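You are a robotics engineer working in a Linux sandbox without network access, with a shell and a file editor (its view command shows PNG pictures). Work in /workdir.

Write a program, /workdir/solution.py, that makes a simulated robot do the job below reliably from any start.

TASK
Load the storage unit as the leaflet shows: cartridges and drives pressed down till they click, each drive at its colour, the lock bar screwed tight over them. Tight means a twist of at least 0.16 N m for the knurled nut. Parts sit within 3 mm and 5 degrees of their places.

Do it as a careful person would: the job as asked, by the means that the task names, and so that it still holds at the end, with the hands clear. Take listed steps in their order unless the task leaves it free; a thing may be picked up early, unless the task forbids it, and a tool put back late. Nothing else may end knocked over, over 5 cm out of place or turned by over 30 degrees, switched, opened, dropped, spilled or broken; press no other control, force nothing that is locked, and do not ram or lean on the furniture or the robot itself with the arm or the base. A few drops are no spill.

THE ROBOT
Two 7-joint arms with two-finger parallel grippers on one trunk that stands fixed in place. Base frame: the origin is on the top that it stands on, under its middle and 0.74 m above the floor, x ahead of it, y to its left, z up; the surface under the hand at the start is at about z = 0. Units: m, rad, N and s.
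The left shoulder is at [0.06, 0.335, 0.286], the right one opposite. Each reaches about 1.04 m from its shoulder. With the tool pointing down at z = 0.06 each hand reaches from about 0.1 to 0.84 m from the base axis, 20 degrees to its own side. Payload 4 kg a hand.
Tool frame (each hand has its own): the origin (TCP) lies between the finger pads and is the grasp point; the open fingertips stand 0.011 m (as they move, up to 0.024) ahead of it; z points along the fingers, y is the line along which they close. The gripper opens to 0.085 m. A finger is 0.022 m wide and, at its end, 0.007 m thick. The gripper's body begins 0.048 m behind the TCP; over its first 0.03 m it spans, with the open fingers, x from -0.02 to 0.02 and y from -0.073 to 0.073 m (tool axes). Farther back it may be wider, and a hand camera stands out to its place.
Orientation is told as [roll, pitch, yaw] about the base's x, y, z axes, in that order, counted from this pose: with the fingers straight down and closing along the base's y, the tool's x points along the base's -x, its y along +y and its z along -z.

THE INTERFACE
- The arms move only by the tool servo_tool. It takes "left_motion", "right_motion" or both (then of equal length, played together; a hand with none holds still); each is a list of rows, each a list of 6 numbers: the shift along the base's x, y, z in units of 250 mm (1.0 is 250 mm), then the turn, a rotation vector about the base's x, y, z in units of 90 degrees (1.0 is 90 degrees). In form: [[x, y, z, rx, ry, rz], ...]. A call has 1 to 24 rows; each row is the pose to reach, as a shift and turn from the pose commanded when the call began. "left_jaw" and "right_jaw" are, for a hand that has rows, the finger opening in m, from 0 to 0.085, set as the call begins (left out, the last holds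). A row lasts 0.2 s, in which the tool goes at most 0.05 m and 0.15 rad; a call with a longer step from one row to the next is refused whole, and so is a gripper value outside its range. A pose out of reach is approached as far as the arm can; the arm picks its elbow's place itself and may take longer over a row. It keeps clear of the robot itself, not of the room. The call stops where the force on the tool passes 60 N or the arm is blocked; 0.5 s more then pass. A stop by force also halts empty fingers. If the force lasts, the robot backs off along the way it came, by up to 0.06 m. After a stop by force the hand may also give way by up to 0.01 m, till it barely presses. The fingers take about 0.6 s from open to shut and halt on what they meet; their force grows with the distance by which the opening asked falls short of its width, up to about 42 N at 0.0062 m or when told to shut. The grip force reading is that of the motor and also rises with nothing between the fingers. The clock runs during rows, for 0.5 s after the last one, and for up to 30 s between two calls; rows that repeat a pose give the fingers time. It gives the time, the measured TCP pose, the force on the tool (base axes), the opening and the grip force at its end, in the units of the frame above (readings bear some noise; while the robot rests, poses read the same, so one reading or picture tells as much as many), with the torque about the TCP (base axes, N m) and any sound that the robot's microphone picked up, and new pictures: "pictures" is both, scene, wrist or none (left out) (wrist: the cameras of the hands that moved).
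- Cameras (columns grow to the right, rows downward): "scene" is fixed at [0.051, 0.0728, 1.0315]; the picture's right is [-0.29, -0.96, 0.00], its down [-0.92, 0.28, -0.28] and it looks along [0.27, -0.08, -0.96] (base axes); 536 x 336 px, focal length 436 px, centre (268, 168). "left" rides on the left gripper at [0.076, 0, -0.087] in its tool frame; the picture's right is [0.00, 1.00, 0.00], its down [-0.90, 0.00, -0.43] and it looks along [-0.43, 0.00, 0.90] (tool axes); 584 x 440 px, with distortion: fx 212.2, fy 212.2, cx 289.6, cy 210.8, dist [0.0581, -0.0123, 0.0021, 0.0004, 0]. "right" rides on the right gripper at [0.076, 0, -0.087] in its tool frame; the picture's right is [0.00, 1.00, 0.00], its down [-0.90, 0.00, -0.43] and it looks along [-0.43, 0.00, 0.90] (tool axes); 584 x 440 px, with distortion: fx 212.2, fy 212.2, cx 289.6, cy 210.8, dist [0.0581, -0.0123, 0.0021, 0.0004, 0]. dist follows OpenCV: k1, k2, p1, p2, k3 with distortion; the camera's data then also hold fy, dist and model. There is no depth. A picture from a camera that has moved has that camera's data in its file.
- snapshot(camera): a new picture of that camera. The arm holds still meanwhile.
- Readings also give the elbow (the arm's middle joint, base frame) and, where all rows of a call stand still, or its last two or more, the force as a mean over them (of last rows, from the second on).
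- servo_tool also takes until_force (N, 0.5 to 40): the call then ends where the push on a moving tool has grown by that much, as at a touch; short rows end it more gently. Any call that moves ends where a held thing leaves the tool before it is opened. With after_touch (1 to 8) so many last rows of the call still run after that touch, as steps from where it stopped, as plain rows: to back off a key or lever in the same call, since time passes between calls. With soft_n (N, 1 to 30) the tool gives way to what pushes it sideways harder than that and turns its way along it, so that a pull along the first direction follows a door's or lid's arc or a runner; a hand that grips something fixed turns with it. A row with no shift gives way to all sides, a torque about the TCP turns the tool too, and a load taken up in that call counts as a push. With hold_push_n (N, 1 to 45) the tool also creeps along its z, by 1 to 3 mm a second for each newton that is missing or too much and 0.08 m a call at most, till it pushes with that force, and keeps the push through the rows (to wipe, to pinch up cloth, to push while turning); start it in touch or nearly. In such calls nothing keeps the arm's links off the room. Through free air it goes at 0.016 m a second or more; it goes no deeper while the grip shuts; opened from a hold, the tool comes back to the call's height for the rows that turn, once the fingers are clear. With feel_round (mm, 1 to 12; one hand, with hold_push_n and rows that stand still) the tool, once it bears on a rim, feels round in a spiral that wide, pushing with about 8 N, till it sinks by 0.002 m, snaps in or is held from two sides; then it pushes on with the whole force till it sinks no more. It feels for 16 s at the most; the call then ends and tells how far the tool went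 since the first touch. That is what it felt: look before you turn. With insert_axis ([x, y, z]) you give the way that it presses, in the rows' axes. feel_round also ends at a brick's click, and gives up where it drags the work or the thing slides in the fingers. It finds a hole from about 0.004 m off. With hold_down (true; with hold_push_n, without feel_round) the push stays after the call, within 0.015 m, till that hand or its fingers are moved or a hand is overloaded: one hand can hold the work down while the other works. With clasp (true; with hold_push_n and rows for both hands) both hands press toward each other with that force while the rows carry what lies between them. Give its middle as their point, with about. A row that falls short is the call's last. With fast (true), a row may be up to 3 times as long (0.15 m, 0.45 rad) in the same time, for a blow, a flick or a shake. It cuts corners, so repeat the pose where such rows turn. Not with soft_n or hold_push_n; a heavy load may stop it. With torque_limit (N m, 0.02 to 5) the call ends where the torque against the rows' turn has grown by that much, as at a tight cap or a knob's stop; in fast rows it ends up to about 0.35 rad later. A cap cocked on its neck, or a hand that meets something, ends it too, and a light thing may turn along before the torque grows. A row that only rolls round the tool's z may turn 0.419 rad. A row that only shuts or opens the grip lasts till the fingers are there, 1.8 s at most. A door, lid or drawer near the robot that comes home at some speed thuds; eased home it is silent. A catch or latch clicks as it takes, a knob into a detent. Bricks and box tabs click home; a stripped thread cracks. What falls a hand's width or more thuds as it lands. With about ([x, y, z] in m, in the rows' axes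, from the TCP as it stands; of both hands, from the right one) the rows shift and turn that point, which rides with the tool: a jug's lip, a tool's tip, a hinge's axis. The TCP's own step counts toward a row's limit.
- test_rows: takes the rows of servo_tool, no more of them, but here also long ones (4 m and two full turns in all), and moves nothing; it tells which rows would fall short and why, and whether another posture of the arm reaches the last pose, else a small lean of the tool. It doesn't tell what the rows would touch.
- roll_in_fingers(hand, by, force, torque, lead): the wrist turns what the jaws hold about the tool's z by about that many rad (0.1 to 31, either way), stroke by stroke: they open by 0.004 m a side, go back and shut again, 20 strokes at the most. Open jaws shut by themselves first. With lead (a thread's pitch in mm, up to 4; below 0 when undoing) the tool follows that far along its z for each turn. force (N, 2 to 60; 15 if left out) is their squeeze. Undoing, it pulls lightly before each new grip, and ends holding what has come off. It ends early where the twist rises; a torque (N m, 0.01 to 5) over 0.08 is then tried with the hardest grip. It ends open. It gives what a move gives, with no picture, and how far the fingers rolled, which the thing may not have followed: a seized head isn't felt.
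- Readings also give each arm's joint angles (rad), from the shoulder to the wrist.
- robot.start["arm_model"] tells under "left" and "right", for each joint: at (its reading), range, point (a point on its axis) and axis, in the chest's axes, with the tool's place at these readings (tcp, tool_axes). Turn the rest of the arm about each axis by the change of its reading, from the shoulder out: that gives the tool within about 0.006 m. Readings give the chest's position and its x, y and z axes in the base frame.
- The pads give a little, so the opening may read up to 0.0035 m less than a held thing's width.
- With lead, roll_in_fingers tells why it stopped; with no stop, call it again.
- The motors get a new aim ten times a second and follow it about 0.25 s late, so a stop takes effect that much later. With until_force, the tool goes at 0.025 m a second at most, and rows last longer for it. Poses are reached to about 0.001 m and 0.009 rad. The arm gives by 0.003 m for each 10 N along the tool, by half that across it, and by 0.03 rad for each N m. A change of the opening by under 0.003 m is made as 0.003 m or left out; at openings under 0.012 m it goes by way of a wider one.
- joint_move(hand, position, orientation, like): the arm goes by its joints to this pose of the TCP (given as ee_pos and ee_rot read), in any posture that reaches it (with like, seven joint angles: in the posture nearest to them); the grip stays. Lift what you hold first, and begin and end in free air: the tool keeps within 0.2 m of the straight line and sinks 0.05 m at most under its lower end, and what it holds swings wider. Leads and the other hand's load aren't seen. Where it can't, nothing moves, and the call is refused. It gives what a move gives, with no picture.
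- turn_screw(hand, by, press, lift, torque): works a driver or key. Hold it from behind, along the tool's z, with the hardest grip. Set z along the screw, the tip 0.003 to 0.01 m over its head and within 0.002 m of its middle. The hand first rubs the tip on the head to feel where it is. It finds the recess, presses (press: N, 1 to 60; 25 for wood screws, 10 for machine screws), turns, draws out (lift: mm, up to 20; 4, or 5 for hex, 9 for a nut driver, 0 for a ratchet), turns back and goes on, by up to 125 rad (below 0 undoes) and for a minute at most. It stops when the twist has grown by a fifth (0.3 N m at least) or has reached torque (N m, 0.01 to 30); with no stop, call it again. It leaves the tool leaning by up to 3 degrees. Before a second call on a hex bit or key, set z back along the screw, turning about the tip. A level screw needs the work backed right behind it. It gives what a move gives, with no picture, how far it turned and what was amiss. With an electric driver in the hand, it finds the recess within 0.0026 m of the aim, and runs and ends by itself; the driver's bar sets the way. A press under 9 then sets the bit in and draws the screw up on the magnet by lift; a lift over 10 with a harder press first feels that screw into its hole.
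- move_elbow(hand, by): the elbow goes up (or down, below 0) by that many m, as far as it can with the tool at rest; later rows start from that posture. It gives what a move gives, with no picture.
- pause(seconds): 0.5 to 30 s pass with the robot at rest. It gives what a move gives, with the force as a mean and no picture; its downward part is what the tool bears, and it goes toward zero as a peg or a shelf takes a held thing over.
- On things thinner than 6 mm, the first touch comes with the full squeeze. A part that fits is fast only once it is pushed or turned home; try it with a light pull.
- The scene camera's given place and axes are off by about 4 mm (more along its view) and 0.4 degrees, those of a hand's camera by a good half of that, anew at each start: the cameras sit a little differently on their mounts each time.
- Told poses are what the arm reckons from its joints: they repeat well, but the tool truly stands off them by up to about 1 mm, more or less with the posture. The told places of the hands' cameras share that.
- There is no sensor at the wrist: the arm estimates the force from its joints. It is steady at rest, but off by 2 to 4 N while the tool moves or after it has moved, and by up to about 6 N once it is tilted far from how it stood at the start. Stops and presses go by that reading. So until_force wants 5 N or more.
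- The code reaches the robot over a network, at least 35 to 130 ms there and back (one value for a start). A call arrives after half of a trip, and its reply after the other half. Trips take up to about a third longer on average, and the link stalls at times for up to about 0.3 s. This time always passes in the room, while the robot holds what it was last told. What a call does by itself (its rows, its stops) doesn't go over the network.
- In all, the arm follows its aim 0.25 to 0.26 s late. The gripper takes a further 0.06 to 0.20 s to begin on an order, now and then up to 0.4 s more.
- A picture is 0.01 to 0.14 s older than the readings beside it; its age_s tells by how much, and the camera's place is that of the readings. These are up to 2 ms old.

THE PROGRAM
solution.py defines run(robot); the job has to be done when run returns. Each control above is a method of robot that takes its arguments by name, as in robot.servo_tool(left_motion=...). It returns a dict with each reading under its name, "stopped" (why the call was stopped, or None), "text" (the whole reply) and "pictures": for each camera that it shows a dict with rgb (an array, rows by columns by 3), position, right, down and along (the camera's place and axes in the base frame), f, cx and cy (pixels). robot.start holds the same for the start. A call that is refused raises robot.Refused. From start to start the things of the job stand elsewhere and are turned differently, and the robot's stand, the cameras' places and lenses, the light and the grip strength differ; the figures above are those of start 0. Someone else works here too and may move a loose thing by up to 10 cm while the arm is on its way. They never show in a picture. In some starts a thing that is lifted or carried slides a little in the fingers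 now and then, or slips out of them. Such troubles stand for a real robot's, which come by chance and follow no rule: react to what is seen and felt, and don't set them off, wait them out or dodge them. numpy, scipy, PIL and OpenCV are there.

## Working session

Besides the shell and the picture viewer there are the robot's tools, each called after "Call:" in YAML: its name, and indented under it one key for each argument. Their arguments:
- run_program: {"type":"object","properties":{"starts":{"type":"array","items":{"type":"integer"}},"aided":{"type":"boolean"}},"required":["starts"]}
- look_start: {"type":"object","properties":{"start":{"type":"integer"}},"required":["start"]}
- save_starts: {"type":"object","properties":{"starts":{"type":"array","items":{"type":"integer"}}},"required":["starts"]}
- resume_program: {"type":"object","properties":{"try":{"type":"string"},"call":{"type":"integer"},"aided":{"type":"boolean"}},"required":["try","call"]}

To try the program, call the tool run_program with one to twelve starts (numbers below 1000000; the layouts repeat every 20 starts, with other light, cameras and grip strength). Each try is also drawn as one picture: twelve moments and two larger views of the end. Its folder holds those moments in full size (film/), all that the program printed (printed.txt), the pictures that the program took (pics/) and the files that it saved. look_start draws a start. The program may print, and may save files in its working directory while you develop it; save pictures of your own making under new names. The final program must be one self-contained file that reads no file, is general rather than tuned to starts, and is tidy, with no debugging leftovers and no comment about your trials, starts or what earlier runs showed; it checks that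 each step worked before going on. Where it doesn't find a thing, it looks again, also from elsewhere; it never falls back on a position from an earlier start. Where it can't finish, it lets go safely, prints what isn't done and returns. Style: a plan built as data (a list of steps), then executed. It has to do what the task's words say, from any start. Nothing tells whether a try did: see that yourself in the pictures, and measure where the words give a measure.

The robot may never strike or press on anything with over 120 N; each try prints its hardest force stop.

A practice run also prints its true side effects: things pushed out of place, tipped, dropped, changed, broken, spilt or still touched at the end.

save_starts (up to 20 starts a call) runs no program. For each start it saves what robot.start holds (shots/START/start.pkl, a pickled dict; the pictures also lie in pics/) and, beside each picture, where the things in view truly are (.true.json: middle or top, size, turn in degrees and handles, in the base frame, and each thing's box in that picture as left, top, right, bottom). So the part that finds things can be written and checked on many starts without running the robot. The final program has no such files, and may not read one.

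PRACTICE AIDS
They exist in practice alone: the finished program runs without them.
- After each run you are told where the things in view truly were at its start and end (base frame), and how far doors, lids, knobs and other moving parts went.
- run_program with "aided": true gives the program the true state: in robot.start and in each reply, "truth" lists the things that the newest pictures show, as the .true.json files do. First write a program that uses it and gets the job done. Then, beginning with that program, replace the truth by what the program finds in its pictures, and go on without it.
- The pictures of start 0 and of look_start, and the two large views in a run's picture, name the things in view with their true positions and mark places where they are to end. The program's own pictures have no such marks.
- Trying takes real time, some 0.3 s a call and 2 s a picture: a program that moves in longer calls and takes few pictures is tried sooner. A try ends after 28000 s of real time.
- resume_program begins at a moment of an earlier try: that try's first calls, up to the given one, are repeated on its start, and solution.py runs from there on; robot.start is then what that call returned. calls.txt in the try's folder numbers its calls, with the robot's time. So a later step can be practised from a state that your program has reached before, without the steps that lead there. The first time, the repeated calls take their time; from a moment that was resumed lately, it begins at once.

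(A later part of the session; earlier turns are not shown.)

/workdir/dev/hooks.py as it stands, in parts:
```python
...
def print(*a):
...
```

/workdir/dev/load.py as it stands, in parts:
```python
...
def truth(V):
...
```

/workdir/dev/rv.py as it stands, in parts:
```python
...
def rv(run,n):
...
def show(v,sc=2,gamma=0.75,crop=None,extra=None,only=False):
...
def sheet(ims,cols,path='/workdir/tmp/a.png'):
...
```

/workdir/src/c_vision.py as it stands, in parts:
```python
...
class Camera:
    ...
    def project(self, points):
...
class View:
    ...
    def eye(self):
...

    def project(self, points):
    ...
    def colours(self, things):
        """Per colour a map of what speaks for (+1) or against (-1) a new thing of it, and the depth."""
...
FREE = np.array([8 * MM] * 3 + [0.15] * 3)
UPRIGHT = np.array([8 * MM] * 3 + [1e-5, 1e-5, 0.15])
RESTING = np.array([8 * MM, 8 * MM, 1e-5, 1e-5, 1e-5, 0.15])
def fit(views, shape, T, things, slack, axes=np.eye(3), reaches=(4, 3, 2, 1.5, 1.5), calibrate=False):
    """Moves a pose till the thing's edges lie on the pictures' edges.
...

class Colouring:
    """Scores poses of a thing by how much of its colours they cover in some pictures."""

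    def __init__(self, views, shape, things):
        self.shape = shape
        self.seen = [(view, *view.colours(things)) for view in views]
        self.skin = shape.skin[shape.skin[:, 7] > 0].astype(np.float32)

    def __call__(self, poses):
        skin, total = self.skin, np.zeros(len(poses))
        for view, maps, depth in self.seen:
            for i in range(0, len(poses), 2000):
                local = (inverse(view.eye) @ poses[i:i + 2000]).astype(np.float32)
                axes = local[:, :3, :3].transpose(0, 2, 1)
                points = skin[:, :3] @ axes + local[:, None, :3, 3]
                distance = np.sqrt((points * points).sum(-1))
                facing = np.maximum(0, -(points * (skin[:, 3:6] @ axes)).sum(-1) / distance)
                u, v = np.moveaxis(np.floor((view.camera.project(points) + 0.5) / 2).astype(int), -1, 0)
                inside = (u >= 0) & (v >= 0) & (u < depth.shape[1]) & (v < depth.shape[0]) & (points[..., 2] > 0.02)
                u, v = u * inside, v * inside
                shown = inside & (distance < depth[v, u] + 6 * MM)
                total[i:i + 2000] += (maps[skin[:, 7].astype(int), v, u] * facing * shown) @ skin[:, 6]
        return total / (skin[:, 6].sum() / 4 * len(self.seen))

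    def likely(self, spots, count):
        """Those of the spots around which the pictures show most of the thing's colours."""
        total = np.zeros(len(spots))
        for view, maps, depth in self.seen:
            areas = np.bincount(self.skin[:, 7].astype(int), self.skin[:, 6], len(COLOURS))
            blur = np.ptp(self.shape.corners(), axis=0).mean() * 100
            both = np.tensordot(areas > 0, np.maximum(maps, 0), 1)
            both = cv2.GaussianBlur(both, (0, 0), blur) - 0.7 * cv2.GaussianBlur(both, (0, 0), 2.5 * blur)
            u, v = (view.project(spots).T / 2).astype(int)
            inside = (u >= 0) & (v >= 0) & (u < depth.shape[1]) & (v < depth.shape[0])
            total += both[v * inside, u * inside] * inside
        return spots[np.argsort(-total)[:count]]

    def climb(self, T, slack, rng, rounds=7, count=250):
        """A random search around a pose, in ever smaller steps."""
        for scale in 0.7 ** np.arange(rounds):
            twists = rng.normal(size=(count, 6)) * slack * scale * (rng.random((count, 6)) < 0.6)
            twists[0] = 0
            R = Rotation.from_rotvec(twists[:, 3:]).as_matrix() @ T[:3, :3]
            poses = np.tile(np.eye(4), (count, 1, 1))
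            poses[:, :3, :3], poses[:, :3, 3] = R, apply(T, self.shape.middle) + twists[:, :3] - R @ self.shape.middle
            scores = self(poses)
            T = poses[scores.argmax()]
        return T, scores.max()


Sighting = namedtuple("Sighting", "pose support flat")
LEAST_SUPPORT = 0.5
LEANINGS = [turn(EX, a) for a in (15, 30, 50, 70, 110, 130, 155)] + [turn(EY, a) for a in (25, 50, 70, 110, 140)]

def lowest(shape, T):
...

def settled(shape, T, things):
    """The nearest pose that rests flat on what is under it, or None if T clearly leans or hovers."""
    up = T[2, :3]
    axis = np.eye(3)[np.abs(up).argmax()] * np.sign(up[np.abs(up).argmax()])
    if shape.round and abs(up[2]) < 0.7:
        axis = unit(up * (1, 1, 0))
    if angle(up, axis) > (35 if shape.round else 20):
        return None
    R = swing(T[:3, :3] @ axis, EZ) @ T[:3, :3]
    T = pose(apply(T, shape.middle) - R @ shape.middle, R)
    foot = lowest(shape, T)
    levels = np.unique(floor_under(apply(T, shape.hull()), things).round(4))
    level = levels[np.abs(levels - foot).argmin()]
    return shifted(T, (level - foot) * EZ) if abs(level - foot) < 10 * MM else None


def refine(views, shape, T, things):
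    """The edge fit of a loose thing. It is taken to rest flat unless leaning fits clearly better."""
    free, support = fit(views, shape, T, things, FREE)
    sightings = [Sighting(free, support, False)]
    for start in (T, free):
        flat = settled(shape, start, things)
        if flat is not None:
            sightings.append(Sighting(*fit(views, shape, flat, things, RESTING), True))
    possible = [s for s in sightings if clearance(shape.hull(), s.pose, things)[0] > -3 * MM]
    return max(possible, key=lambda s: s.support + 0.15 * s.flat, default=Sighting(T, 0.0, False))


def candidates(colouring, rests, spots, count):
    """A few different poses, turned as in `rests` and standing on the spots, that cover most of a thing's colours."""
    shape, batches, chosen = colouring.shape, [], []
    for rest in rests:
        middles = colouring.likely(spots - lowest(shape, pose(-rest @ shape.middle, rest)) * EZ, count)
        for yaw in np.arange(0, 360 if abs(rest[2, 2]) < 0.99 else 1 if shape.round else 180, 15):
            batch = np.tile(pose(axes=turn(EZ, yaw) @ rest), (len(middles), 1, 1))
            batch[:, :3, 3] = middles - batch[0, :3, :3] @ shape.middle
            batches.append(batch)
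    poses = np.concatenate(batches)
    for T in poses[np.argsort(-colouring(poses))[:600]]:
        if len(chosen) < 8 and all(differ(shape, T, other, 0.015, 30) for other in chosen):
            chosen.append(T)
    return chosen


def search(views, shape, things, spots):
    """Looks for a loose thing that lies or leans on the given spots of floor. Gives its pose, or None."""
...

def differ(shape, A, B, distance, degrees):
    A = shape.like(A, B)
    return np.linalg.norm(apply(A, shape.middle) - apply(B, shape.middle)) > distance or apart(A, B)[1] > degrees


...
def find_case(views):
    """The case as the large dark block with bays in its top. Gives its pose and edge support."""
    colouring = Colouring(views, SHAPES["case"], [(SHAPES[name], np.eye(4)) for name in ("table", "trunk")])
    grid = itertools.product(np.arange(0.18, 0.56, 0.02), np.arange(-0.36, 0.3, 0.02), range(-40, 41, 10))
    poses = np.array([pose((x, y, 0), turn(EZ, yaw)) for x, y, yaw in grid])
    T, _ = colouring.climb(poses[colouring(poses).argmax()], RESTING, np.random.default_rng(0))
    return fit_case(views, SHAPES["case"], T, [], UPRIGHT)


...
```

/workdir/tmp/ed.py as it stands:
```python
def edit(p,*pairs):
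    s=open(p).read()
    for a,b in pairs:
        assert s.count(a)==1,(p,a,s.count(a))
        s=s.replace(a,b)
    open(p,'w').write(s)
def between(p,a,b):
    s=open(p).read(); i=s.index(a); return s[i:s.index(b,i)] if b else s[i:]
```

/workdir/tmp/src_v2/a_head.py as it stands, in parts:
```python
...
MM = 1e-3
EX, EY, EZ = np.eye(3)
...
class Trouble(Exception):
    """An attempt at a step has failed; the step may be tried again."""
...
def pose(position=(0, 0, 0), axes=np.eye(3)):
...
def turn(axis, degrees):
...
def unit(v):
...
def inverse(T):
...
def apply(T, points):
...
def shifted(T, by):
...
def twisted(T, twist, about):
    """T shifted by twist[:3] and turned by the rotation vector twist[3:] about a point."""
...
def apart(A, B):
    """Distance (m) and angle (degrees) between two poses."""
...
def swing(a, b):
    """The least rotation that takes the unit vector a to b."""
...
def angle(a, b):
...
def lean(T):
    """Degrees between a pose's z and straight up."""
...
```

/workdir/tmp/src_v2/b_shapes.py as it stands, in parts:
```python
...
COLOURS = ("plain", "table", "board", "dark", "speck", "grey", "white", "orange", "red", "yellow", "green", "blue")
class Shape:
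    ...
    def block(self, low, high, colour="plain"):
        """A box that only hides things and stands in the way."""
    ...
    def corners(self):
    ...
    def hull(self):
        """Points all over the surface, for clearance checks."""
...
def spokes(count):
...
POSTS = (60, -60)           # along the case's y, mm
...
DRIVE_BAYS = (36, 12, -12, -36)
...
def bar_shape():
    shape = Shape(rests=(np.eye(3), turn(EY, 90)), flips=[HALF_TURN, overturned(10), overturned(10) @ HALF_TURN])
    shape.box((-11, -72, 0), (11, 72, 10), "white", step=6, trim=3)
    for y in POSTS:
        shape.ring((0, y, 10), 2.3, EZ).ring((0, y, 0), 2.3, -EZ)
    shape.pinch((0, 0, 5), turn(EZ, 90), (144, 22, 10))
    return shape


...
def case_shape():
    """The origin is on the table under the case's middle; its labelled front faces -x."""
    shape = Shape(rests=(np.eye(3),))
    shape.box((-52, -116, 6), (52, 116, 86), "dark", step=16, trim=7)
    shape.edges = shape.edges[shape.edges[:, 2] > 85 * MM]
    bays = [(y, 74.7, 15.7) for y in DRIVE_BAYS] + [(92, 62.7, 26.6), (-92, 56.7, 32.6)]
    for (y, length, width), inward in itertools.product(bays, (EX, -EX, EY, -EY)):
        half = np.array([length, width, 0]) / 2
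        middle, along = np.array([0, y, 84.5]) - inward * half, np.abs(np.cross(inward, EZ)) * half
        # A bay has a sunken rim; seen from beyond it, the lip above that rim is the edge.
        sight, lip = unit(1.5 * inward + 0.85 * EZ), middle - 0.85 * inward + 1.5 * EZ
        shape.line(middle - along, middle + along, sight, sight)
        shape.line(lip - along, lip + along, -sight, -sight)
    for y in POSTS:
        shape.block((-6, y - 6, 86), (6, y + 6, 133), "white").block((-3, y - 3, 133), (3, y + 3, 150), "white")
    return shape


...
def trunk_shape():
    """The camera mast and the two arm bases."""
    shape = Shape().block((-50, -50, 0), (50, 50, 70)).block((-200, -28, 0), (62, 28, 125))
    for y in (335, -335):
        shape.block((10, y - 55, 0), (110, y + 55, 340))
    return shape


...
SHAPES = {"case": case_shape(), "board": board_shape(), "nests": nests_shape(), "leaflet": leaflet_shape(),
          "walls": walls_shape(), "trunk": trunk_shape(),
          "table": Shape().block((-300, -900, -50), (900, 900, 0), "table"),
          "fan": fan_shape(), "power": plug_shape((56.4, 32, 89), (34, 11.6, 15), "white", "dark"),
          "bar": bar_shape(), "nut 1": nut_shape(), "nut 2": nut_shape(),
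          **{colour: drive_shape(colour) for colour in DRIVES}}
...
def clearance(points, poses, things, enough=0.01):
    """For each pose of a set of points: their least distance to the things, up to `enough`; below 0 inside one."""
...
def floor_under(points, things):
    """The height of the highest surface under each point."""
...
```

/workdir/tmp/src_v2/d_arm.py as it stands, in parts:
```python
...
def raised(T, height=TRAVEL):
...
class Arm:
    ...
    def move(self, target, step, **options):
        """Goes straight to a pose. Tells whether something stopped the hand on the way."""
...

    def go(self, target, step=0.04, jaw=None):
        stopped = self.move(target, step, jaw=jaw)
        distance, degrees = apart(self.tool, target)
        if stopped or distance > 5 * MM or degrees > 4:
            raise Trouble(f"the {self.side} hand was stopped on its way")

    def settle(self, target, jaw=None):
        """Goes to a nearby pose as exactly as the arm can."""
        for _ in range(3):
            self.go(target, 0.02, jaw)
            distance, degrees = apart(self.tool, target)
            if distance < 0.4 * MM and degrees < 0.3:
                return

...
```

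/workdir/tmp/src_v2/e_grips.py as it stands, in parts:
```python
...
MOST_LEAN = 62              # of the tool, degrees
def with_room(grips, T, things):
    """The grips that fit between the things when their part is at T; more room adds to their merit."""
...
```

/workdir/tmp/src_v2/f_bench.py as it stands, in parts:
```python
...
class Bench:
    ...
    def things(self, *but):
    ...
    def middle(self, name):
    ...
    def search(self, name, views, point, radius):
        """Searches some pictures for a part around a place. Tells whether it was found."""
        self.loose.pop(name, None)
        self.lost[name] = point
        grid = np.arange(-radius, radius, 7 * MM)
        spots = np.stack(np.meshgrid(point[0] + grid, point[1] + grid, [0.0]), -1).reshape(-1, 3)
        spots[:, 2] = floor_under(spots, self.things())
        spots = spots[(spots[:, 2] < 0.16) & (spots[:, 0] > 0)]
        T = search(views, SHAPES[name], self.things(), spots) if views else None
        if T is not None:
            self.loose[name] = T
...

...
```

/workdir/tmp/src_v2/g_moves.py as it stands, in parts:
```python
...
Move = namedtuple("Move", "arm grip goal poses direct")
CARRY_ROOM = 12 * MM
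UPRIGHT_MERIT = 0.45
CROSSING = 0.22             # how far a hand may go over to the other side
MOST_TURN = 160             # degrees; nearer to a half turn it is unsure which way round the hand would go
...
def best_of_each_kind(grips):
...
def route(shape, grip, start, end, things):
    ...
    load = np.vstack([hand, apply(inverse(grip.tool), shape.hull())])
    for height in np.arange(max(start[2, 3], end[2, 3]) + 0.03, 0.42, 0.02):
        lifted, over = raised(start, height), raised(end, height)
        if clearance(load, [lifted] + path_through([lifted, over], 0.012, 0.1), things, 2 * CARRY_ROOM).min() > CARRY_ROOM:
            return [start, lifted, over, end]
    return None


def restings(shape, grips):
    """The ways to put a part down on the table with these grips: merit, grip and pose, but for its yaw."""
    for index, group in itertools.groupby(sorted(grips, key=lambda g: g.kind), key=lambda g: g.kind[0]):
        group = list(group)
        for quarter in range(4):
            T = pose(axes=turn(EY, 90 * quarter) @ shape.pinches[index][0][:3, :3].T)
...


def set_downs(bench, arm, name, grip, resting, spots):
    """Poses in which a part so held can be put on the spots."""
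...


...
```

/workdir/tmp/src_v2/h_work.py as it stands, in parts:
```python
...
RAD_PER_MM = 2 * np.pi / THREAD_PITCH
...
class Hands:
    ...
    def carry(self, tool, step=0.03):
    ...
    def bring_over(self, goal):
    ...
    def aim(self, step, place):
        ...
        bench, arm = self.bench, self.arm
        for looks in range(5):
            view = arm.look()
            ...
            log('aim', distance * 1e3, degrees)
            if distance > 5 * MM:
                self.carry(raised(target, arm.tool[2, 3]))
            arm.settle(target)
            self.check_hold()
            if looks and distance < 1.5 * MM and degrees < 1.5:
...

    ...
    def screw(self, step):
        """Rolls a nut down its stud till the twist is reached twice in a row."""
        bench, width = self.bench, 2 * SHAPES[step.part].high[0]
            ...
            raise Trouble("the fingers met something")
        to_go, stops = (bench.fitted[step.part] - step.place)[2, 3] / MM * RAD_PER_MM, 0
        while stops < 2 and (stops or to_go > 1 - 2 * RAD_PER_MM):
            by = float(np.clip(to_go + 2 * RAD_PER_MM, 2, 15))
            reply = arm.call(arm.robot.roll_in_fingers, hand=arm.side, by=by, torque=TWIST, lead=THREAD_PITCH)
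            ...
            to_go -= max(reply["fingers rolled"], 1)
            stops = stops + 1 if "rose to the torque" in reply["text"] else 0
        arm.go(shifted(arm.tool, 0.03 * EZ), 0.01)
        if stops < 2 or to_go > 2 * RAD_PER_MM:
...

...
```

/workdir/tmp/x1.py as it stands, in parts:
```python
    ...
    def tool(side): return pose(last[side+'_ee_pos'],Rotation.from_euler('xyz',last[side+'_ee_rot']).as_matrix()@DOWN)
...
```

```bash
cd /workdir && python3 - <<'E'
exec(open('/workdir/tmp/ed.py').read())
p='src/b_shapes.py'
edit(p,('''    shape.edges = shape.edges[shape.edges[:, 2] > 85 * MM]
    bays = [(y, 74.7, 15.7) for y in DRIVE_BAYS] + [(92, 62.7, 26.6), (-92, 56.7, 32.6)]
''','''    shape.edges, shape.solids = shape.edges[shape.edges[:, 2] > 85 * MM], []
    bays = [(-92, 56.7, 32.6), *((y, 74.7, 15.7) for y in sorted(DRIVE_BAYS)), (92, 62.7, 26.6)]
    shape.block((-52, -116, 6), (52, 116, 16), "dark")
'''),
('''    for y in POSTS:
        shape.block((-6, y - 6, 86)''','''    faces = [-116, *(y + s * width / 2 for y, _, width in bays for s in (-1, 1)), 116]
    for near, far in zip(faces[::2], faces[1::2]):
        shape.block((-52, near, 6), (52, far, 86), "dark")
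    for s in (1, -1):
        shape.block((37.4 * s, -116, 6), (52 * s, 116, 86), "dark")
        for y, length, width in (bays[0], bays[-1]):
            shape.block((length / 2 * s, y - width / 2, 6), (52 * s, y + width / 2, 86), "dark")
    for y in POSTS:
        shape.block((-6, y - 6, 86)'''),
('''    for y in (335, -335):
        shape.block((10, y - 55, 0), (110, y + 55, 340))
''','''    for y, (a, b) in itertools.product((335, -335), ((50, 20), (36, 36), (20, 50))):
        shape.block((60 - a, y - b, 0), (60 + a, y + b, 340))
'''))

p='src/c_vision.py'
edit(p,(between(p,'def settled(','def candidates('),'''def settled(shape, T, things):
    """The nearest pose that rests flat on what is under it, or None if T clearly leans or hovers."""
    up = T[2, :3]
    axis = np.eye(3)[np.abs(up).argmax()] * np.sign(up[np.abs(up).argmax()])
    if shape.round and abs(up[2]) < 0.7:
        axis = unit(up * (1, 1, 0))
    if angle(up, axis) > (40 if shape.round else 20):
        return None
    R = swing(T[:3, :3] @ axis, EZ) @ T[:3, :3]
    T = pose(apply(T, shape.middle) - R @ shape.middle, R)
    foot, floors = lowest(shape, T), floor_under(apply(T, shape.hull()), things).round(4)
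    for level in sorted(np.unique(floors), key=lambda level: abs(level - foot)):
        borne = (shape.hull()[floors == level] - shape.middle) @ R[:2].T @ spokes(16)[:, :2].T
        if abs(level - foot) < 10 * MM and borne.max(0).min() > -2 * MM:
            return shifted(T, (level - foot) * EZ)
    return None


def bearing(shape, T, things):
    """T raised or lowered a little, so that it just bears on something."""
    poses = [shifted(T, lift * MM * EZ) for lift in np.arange(-12, 12, 0.5)]
    room = clearance(shape.hull(), poses, things)
    return poses[np.argmax(room >= min(0, room.max()) - 0.5 * MM)]


def refine(views, shape, T, things):
    """The edge fit of a loose thing. It is taken to rest flat unless leaning fits clearly better."""
    free, support = fit(views, shape, T, things, FREE)
    options = [(0, Sighting(free, support, False))]
    leaning = free
    for _ in range(2):
        leaning, support = fit(views, shape, bearing(shape, leaning, things), things, LEANING, reaches=(3, 2, 1.5))
    options.append((0.05, Sighting(leaning, support, False)))
    for start in (T, free):
        flat = settled(shape, start, things)
        if flat is not None:
            options.append((0.16, Sighting(*fit(views, shape, flat, things, RESTING), True)))
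    sunk = -clearance(shape.hull(), [sighting.pose for _, sighting in options], things) / MM
    merits = [bonus + sighting.support - 0.05 * max(0, mm - 1) - (mm > 3) for (bonus, sighting), mm in zip(options, sunk)]
    return options[np.argmax(merits)][1] if max(merits) > 0 else Sighting(T, 0.0, False)


'''),
('UPRIGHT = np.array(','LEANING = np.array([8 * MM, 8 * MM, 0.2 * MM, 0.15, 0.15, 0.15])\nUPRIGHT = np.array('))

p='src/d_arm.py'
edit(p,(between(p,'    def go(','    def settle('),'''    def go(self, target, step=0.04, jaw=None):
        for _ in range(2):
            if self.move(target, step, jaw=jaw):
                break
            distance, degrees = apart(self.tool, target)
            if distance < 5 * MM and degrees < 4:
                return
        raise Trouble(f"the {self.side} hand was stopped on its way")

'''))

p='src/g_moves.py'
edit(p,('CARRY_ROOM = 12 * MM\n','CARRY_ROOM = 12 * MM\nSAG = 15 * MM               # how far a part may slide down in the fingers and still clear everything\n'),
('''            return [start, lifted, over, end]''','''            return [start, shifted(lifted, SAG * EZ), shifted(over, SAG * EZ), end]'''),
('np.arange(max(start[2, 3], end[2, 3]) + 0.03, 0.42, 0.02)','np.arange(max(start[2, 3], end[2, 3]) + 0.02, 0.42, 0.015)'),
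(between(p,'        for quarter in range(4):','def set_downs('),'''        for quarter, askew in itertools.product(range(4), (0, 25, -25) if shape.round else (0,)):
            level = turn(EY, 90 * quarter) @ shape.pinches[index][0][:3, :3].T
            T = pose(axes=turn(EY, askew) @ level)
            T = shifted(T, -lowest(shape, T) * EZ)
            if level[2, 2] > 0.9 or not askew and any(abs(level[2] @ rest[2]) > 0.9 or shape.round for rest in shape.rests):
                steep = [grip for grip in group if 180 - lean(T @ grip.tool) <= MOST_LEAN]
                for grip in best_of_each_kind(with_room(steep, T, [(SHAPES["table"], np.eye(4))])):
                    yield grip.merit + UPRIGHT_MERIT * T[2, 2] - abs(askew) / 250, grip, T


'''),
('''    """The ways to put a part down on the table with these grips: merit, grip and pose, but for its yaw."""''',
'''    """The ways to put a part down with these grips: merit, grip and pose, but for its yaw. A nut rights itself."""'''))

p='src/h_work.py'
edit(p,('''            if distance > 5 * MM:
                self.carry(raised(target, arm.tool[2, 3]))
            arm.settle(target)
''','''            if degrees > 5 or np.linalg.norm((arm.tool - target)[:2, 3]) > 5 * MM:
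                self.bring_over(bench.case @ place)
                continue
            self.carry(raised(target, arm.tool[2, 3]))
            arm.settle(target)
'''),
('for looks in range(5):','for looks in range(6):'),
('''        to_go, stops = (bench.fitted[step.part] - step.place)[2, 3] / MM * RAD_PER_MM, 0
        while stops < 2 and (stops or to_go > 1 - 2 * RAD_PER_MM):
''','''        to_go, stops = (bench.fitted[step.part] - step.place)[2, 3] / MM * RAD_PER_MM, 0
        while stops < 2 and to_go > 1 - (2 + stops) * RAD_PER_MM:
'''),
('''            stops = stops + 1 if "rose to the torque" in reply["text"] else 0
''','''            stops = 0 if "rose to the torque" not in reply["text"] else 1 + stops * (reply["fingers rolled"] < 0.5)
'''),
('"""Rolls a nut down its stud till the twist is reached twice in a row."""','"""Rolls a nut down its stud till the twist is reached and a second try doesn\'t turn it on."""'))
E
cat > tmp/t23.py <<'E'
exec(open('/workdir/dev/rv.py').read())
def tr(v,key): return [t for t in (v.truth['things'] if isinstance(v.truth,dict) else v.truth) if key in t['name']]
def test(run,ns,name,p=None,r=0.3):
    V=[rv(run,n) for n in ns]; b=V[-1].bench; b.arms=[]; t=min(tr(V[-1],name.split()[0]),key=lambda t:t['centre'][2]); t0=time.time()
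    ok=b.search(name,V,np.array(t['centre'])*(1,1,0),r)
    print(run,ns,name,'true',t['centre'],t['tilt'],'found',ok and (b.middle(name).round(3),round(lean(b.loose[name]))),f'{time.time()-t0:.0f}s',end=' ')
    if ok: s=refine(V,SHAPES[name],b.loose[name],b.things(name)); print(round(s.support,2),s.flat,round(lean(s.pose)),end='')
    print(flush=True); return V
if __name__=='__main__':
    test('012_start42',[46,47,48],'green'); test('012_start42',[49,50,51],'green')
    for ns in ([62,63],[64,65],[65],[66,67],[71,72]): test('012_start52',ns,'nut 2')
    for ns in ([32,33],[33],[34,35],[35],[36,37]): test('012_start51',ns,'fan')
    test('011_start25',[48,49,50],'blue')
E
python3 tmp/t23.py
```

```text
012_start42 [46, 47, 48] green true [0.349, 0.008, 0.131] 151 found False 16s 
012_start42 [49, 50, 51] green true [0.349, 0.008, 0.131] 151 found (array([0.348, 0.008, 0.132]), 151) 14s 0.81 False 151
012_start52 [62, 63] nut 2 true [0.139, 0.272, 0.011] 35 found (array([0.14 , 0.272, 0.012]), 35) 7s 0.91 False 35
012_start52 [64, 65] nut 2 true [0.139, 0.272, 0.011] 35 found (array([0.139, 0.273, 0.013]), 4) 7s 0.87 False 6
012_start52 [65] nut 2 true [0.139, 0.272, 0.011] 35 found (array([0.139, 0.274, 0.012]), 5) 4s 0.85 False 5
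012_start52 [66, 67] nut 2 true [0.139, 0.272, 0.011] 35 found (array([0.139, 0.274, 0.014]), 9) 7s 0.82 False 9
012_start52 [71, 72] nut 2 true [0.138, 0.273, 0.01] 35 found (array([0.137, 0.273, 0.007]), 0) 8s 0.61 True 0
012_start51 [32, 33] fan true [0.482, -0.402, 0.035] 96 found (array([ 0.502, -0.384,  0.031]), 90) 11s 0.53 True 90
012_start51 [33] fan true [0.482, -0.402, 0.035] 96 found (array([ 0.495, -0.384,  0.049]), 157) 5s 0.74 False 159
012_start51 [34, 35] fan true [0.482, -0.402, 0.035] 96 found (array([ 0.485, -0.403,  0.031]), 90) 10s 0.95 False 95
012_start51 [35] fan true [0.482, -0.402, 0.035] 96 found (array([ 0.483, -0.403,  0.033]), 92) 7s 0.99 False 93
012_start51 [36, 37] fan true [0.482, -0.402, 0.035] 96 found (array([ 0.483, -0.402,  0.035]), 96) 11s 0.93 False 96
011_start25 [48, 49, 50] blue true [0.301, 0.057, 0.065] 31 found (array([0.301, 0.058, 0.065]), 31) 24s 0.84 False 31
```

```bash
cd /workdir && cat > tmp/t24.py <<'E'
exec(open('/workdir/tmp/t23.py').read().split("if __name__")[0])
T=rv('012_start51',37).bench.loose['fan']; sh=SHAPES['fan']
V=[rv('012_start51',n) for n in (36,37)]; th=V[-1].bench.things('fan'); T=refine(V,sh,T,th).pose
ims=[]
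V=[rv('012_start51',n) for n in (32,33)]
c=Colouring(V,sh,th); print(c(T[None]), refine(V,sh,T,th)[1:])
for v,m,d in c.seen:
    ims.append(show(v,1,extra=[(sh,T)],only=True)); a=np.stack([m[COLOURS.index('grey')],m[COLOURS.index('grey')],m[COLOURS.index('orange')]],-1); ims.append(cv2.resize(((a+1)*127).astype(np.uint8),None,fx=2,fy=2))
V=[rv('012_start42',n) for n in (49,50,51)]; sh=SHAPES['green']; b=V[-1].bench; b.search('green',V,np.array([.35,0,0]),0.3); T=b.loose['green']; th=b.things('green')
V=[rv('012_start42',n) for n in (46,47,48)]; c=Colouring(V,sh,th); print(c(T[None]), refine(V,sh,T,th)[1:])
sheet(ims,2)
E
python3 tmp/t24.py
```

```text
[0.176] (np.float64(0.9781553398058253), False)Traceback (most recent call last):
  File "/workdir/tmp/t24.py", line 9, in <module>
    V=[rv('012_start42',n) for n in (49,50,51)]; sh=SHAPES['green']; b=V[-1].bench; b.search('green',V,np.array([.35,0,0]),0.3); T=b.loose['green']; th=b.things('green')
                                                                                                                                   ~~~~~~~^^^^^^^^^
KeyError: 'green'
```

View /workdir/tmp/a.png

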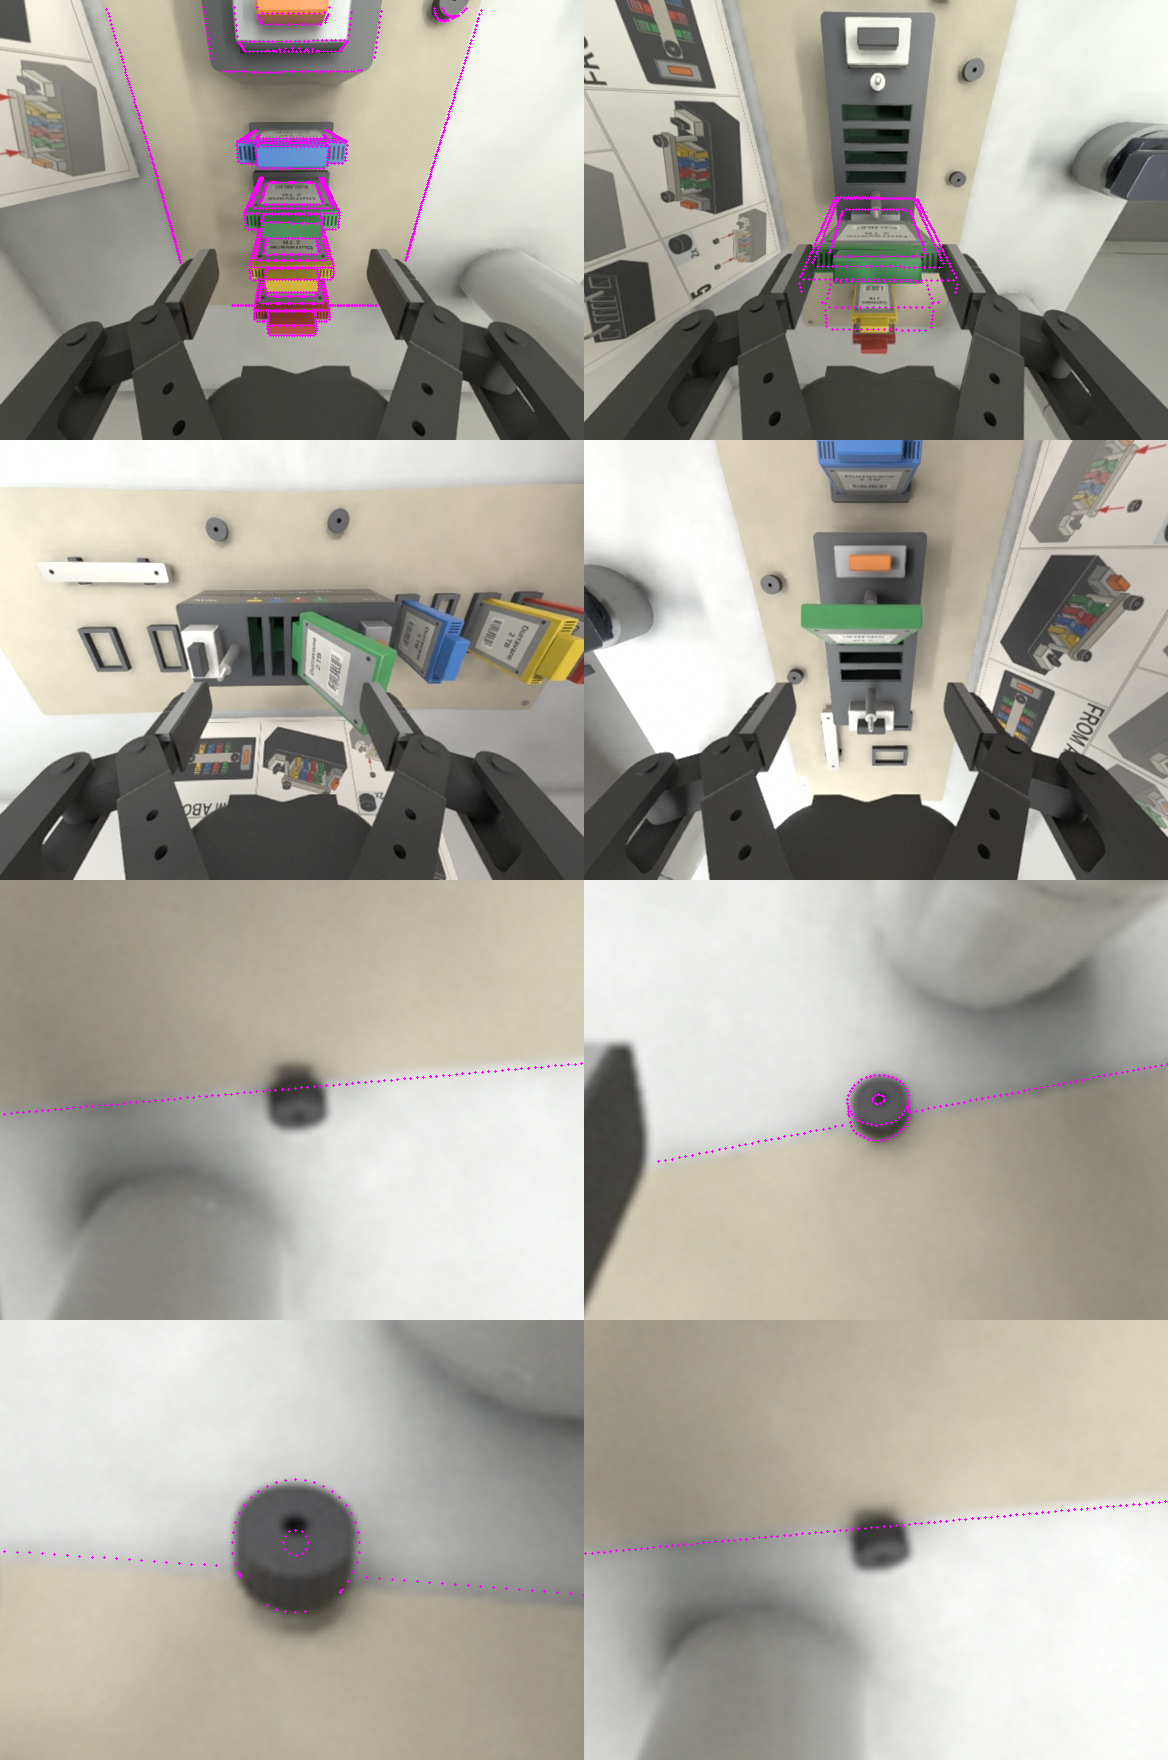

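```bash
cd /workdir && python3 - <<'E'
exec(open('/workdir/tmp/ed.py').read())
p='src/c_vision.py'
edit(p,(between(p,'class Colouring:','Sighting = '),'''class Colouring:
    """Scores poses of a thing by how much of its colours they cover in some pictures."""

    def __init__(self, views, shape, things):
        self.shape = shape
        self.seen = [(view, *view.colours(things)) for view in views]
        self.skin = shape.skin[shape.skin[:, 7] > 0].astype(np.float32)

    def __call__(self, poses, spread=0):
        """With `spread` (pixels) the colours count as reaching that much farther, for rough poses."""
        skin, total = self.skin, np.zeros(len(poses))
        for view, maps, depth in self.seen:
            if spread:
                maps = np.array([cv2.GaussianBlur(cv2.dilate(m, np.ones((spread + 1,) * 2)), (0, 0), spread / 2) for m in maps])
            for i in range(0, len(poses), 500):
                local = (inverse(view.eye) @ poses[i:i + 500]).astype(np.float32)
                axes = local[:, :3, :3].transpose(0, 2, 1)
                points = skin[:, :3] @ axes + local[:, None, :3, 3]
                distance = np.sqrt(np.einsum("pni,pni->pn", points, points))
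                facing = np.maximum(0, -np.einsum("pni,pni->pn", points, skin[:, 3:6] @ axes) / distance)
                u, v = np.moveaxis(np.floor((view.camera.project(points) + 0.5) / 2).astype(int), -1, 0)
                inside = (u >= 0) & (v >= 0) & (u < depth.shape[1]) & (v < depth.shape[0]) & (points[..., 2] > 0.02)
                u, v = u * inside, v * inside
                shown = inside & (distance < depth[v, u] + 6 * MM)
                total[i:i + 500] += (maps[skin[:, 7].astype(int), v, u] * facing * shown) @ skin[:, 6]
        return total / (skin[:, 6].sum() / 4 * len(self.seen))

    def likely(self, spots, count):
        """Those of the spots around which the pictures show most of the thing's colours."""
        total = np.zeros(len(spots))
        for view, maps, depth in self.seen:
            areas = np.bincount(self.skin[:, 7].astype(int), self.skin[:, 6], len(COLOURS))
            blur = np.ptp(self.shape.corners(), axis=0).mean() * 100
            both = np.tensordot(areas > 0, np.maximum(maps, 0), 1)
            both = cv2.GaussianBlur(both, (0, 0), blur) - 0.7 * cv2.GaussianBlur(both, (0, 0), 2.5 * blur)
            u, v = (view.project(spots).T / 2).astype(int)
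            inside = (u >= 0) & (v >= 0) & (u < depth.shape[1]) & (v < depth.shape[0])
            total += both[v * inside, u * inside] * inside
        return spots[np.argsort(-total)[:count]]

    def climb(self, poses, slack, spread=0, rounds=8, count=80):
        """A random search around each of some poses, in ever smaller steps."""
        middle = self.shape.middle
        for scale in 0.75 ** np.arange(rounds):
            size = (len(poses), count, 6)
            twists = CHANCE.normal(size=size) * slack * scale * (CHANCE.random(size) < 0.6)
            twists[:, 0] = 0
            tries = np.repeat(np.array(poses), count, axis=0)
            middles = tries[:, :3, :3] @ middle + tries[:, :3, 3] + twists.reshape(-1, 6)[:, :3]
            tries[:, :3, :3] = Rotation.from_rotvec(twists.reshape(-1, 6)[:, 3:]).as_matrix() @ tries[:, :3, :3]
            tries[:, :3, 3] = middles - tries[:, :3, :3] @ middle
            poses = tries[self(tries, spread).reshape(size[:2]).argmax(1) + count * np.arange(len(poses))]
        return poses

    def best(self, poses, count, spread=0):
        """The best of some poses, leaving out those that are much like a better one."""
        chosen = []
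        for T in poses[np.argsort(-self(poses, spread))[:1000]]:
            if len(chosen) < count and all(differ(self.shape, T, other, 0.012, 22) for other in chosen):
                chosen.append(T)
        return chosen


CHANCE = np.random.default_rng(0)
'''),
(between(p,'def candidates(','def differ('),'''def laid_out(colouring, rests, spots, count):
    """Poses in which a thing, turned as in one of `rests` and to any side, stands on the likeliest spots."""
    shape, batches = colouring.shape, []
    for rest in rests:
        middles = colouring.likely(spots - lowest(shape, pose(-rest @ shape.middle, rest)) * EZ, count)
        for yaw in np.arange(0, 360 if abs(rest[2, 2]) < 0.99 else 1 if shape.round else 180, 15):
            batch = np.tile(pose(axes=turn(EZ, yaw) @ rest), (len(middles), 1, 1))
            batch[:, :3, 3] = middles - batch[0, :3, :3] @ shape.middle
            batches.append(batch)
    return np.concatenate(batches)


def search(views, shape, things, spots):
    """Looks for a loose thing that lies or leans on the given spots of floor. Gives its pose, or None."""
    colouring, found = Colouring(views, shape, things), []
    wide = FREE * (1, 1, 1, 2, 2, 1.5)
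    for rests, count, slack, spread in ((shape.rests, 150, RESTING, 0), (shape.rests + LEANINGS, 80, wide, 4)):
        rough = colouring.best(laid_out(colouring, rests, spots, count), 30 if spread else 8, spread)
        for T in colouring.best(colouring.climb(colouring.climb(rough, slack, spread), slack / 2), 10):
            sighting = refine(views, shape, T, things)
            colour = colouring(sighting.pose[None])[0]
            support = sighting.support - 0.1 * (not sighting.flat)
            if support > LEAST_SUPPORT and colour > 0.1:
                upright = shape.round and lean(sighting.pose) < 60
                found.append((colour / 2 + support + 0.05 * upright, sighting.pose))
                if sighting.flat and support > 0.8 and colour > 0.3 and (upright or not shape.round):
                    return sighting.pose
    return max(found, key=lambda f: f[0], default=(0, None))[1]


'''),
('LEANINGS = [turn(EX, a) for a in (15, 30, 50, 70, 110, 130, 155)] + [turn(EY, a) for a in (25, 50, 70, 110, 140)]','LEANINGS = (*(turn(EX, a) for a in (20, 45, 70, 110, 135, 160)), *(turn(EY, a) for a in (30, 60, 120, 150)))'),
('''    free, support = fit(views, shape, T, things, FREE)
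    options''','''    # A round thing looks much the same when it is tilted to the other side of the line of sight.
    starts = [T] + [twisted(T, np.r_[0, 0, 0, 0.55 * axis], apply(T, shape.middle)) for axis in spokes(6) if shape.round]
    free, support = max((fit(views, shape, start, things, FREE) for start in starts), key=lambda f: f[1])
    options'''),
('''    T, _ = colouring.climb(poses[colouring(poses).argmax()], RESTING, np.random.default_rng(0))
''','''    T = colouring.climb(colouring.best(poses, 1), RESTING, count=250)[0]
'''))
edit('src/f_bench.py',('grid = np.arange(-radius, radius, 7 * MM)','grid = np.arange(-radius, radius, 7 * MM) + CHANCE.uniform(0, 7 * MM)'))
E
python3 tmp/t23.py > tmp/o1 2>&1 & python3 tmp/t3.py 20,23,25,26,32,34,35 | cut -c1-220; wait; cat tmp/o1
```

```text
20 | gre 1.3 0d 0.89 | red 1.5 1d 0.96 | blu 1.2 0d 0.89 | yel 1.2 1d 0.91 | fan 0.5 0d 0.94 | pow 0.1 0d 0.89 | bar 1.2 0d 0.90 | nut 0.6 0d 0.97 | nut 1.0 0d 0.98 22s
23 | gre 1.1 1d 0.84 | red 1.6 1d 0.98 | blu 2.1 0d 0.94 | yel 1.4 0d 0.91 | fan 0.1 2d 0.94 | pow 0.4 0d 0.95 | bar 0.9 0d 0.88 | nut 1.5 0d 0.80 | nut 2.0 0d 0.74 37s
25 | gre 0.5 0d 0.76 | red 0.8 0d 0.84 | blu 0.4 0d 0.77 | yel 0.4 0d 0.79 | fan 0.3 0d 0.85 | pow 0.5 0d 0.95 | bar 0.2 0d 0.88 | nut 2.3 0d 0.83 | nut 0.2 0d 0.98 32s
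26 | gre 1.3 1d 0.95 | red 1.7 1d 0.98 | blu 0.7 1d 0.97 | yel 1.4 1d 0.94 | fan 1.0 0d 0.88 | pow 0.1 0d 0.90 | bar 0.3 0d 0.89 | nut 1.2 0d 0.97 | nut 1.1 33d 0.91 L 25s
32 | gre 2.5 1d 0.89 | red 2.3 0d 0.94 | blu 2.2 0d 0.94 | yel 2.1 0d 0.93 | fan 0.4 0d 0.87 | pow 0.1 0d 0.93 | bar 0.3 0d 0.89 | nut 1.6 0d 0.86 | nut 1.7 36d 0.75 L 32s
34 | gre 0.2 0d 0.80 | red 1.1 0d 0.94 | blu 0.4 1d 0.91 | yel 0.8 1d 0.88 | fan 0.4 0d 0.89 | pow 0.2 0d 0.96 | bar 0.3 0d 0.88 | nut 0.5 0d 0.91 | nut 1.4 0d 0.98 50s
35 | gre 0.8 0d 0.89 | red 0.9 0d 0.96 | blu 0.7 0d 0.93 | yel 0.8 0d 0.95 | fan 0.5 0d 0.72 | pow 0.4 0d 0.86 | bar 2.4 13d 0.93 L | nut 0.2 0d 0.99 | nut 0.7 36d 0.92 L 59s
012_start42 [46, 47, 48] green true [0.349, 0.008, 0.131] 151 found (array([0.348, 0.009, 0.132]), 151) 10s 0.85 False 151
012_start42 [49, 50, 51] green true [0.349, 0.008, 0.131] 151 found (array([0.348, 0.008, 0.133]), 151) 11s 0.8 False 151
012_start52 [62, 63] nut 2 true [0.139, 0.272, 0.011] 35 found (array([0.14 , 0.272, 0.012]), 35) 6s 0.92 False 35
012_start52 [64, 65] nut 2 true [0.139, 0.272, 0.011] 35 found (array([0.14 , 0.274, 0.012]), 38) 6s 0.96 False 38
012_start52 [65] nut 2 true [0.139, 0.272, 0.011] 35 found (array([0.14 , 0.274, 0.012]), 37) 4s 0.96 False 37
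012_start52 [66, 67] nut 2 true [0.139, 0.272, 0.011] 35 found (array([0.14 , 0.273, 0.012]), 36) 7s 0.94 False 36
012_start52 [71, 72] nut 2 true [0.138, 0.273, 0.01] 35 found (array([0.139, 0.272, 0.011]), 36) 7s 0.85 False 36
012_start51 [32, 33] fan true [0.482, -0.402, 0.035] 96 found (array([ 0.491, -0.393,  0.031]), 90) 6s 0.51 True 90
012_start51 [33] fan true [0.482, -0.402, 0.035] 96 found False 4s 
012_start51 [34, 35] fan true [0.482, -0.402, 0.035] 96 found (array([ 0.485, -0.403,  0.031]), 90) 6s 0.82 True 90
012_start51 [35] fan true [0.482, -0.402, 0.035] 96 found (array([ 0.483, -0.403,  0.033]), 92) 4s 0.99 False 93
012_start51 [36, 37] fan true [0.482, -0.402, 0.035] 96 found (array([ 0.483, -0.402,  0.035]), 96) 6s 0.93 False 96
011_start25 [48, 49, 50] blue true [0.301, 0.057, 0.065] 31 found (array([0.301, 0.058, 0.065]), 31) 7s 0.84 False 31
```

```bash
cd /workdir && ls && wc -l src/*.py && cat build.sh
```

```text
build.sh
dev
pics
runs
shots
solution.py
src
start0
tmp
  106 src/a_head.py
  335 src/b_shapes.py
  403 src/c_vision.py
  177 src/d_arm.py
   47 src/e_grips.py
  212 src/f_bench.py
   96 src/g_moves.py
  339 src/h_work.py
 1715 total
#!/bin/sh
# joins the sources; extra files (experiments) may be given as arguments
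cd /workdir && python3 - "$@" <<'P'
import glob,sys
files=sorted(glob.glob('src/[a-z]_*.py'))+sys.argv[1:]
open('solution.py','w').write('\n\n\n'.join(open(f).read().strip('\n') for f in files)+'\n')
P
```

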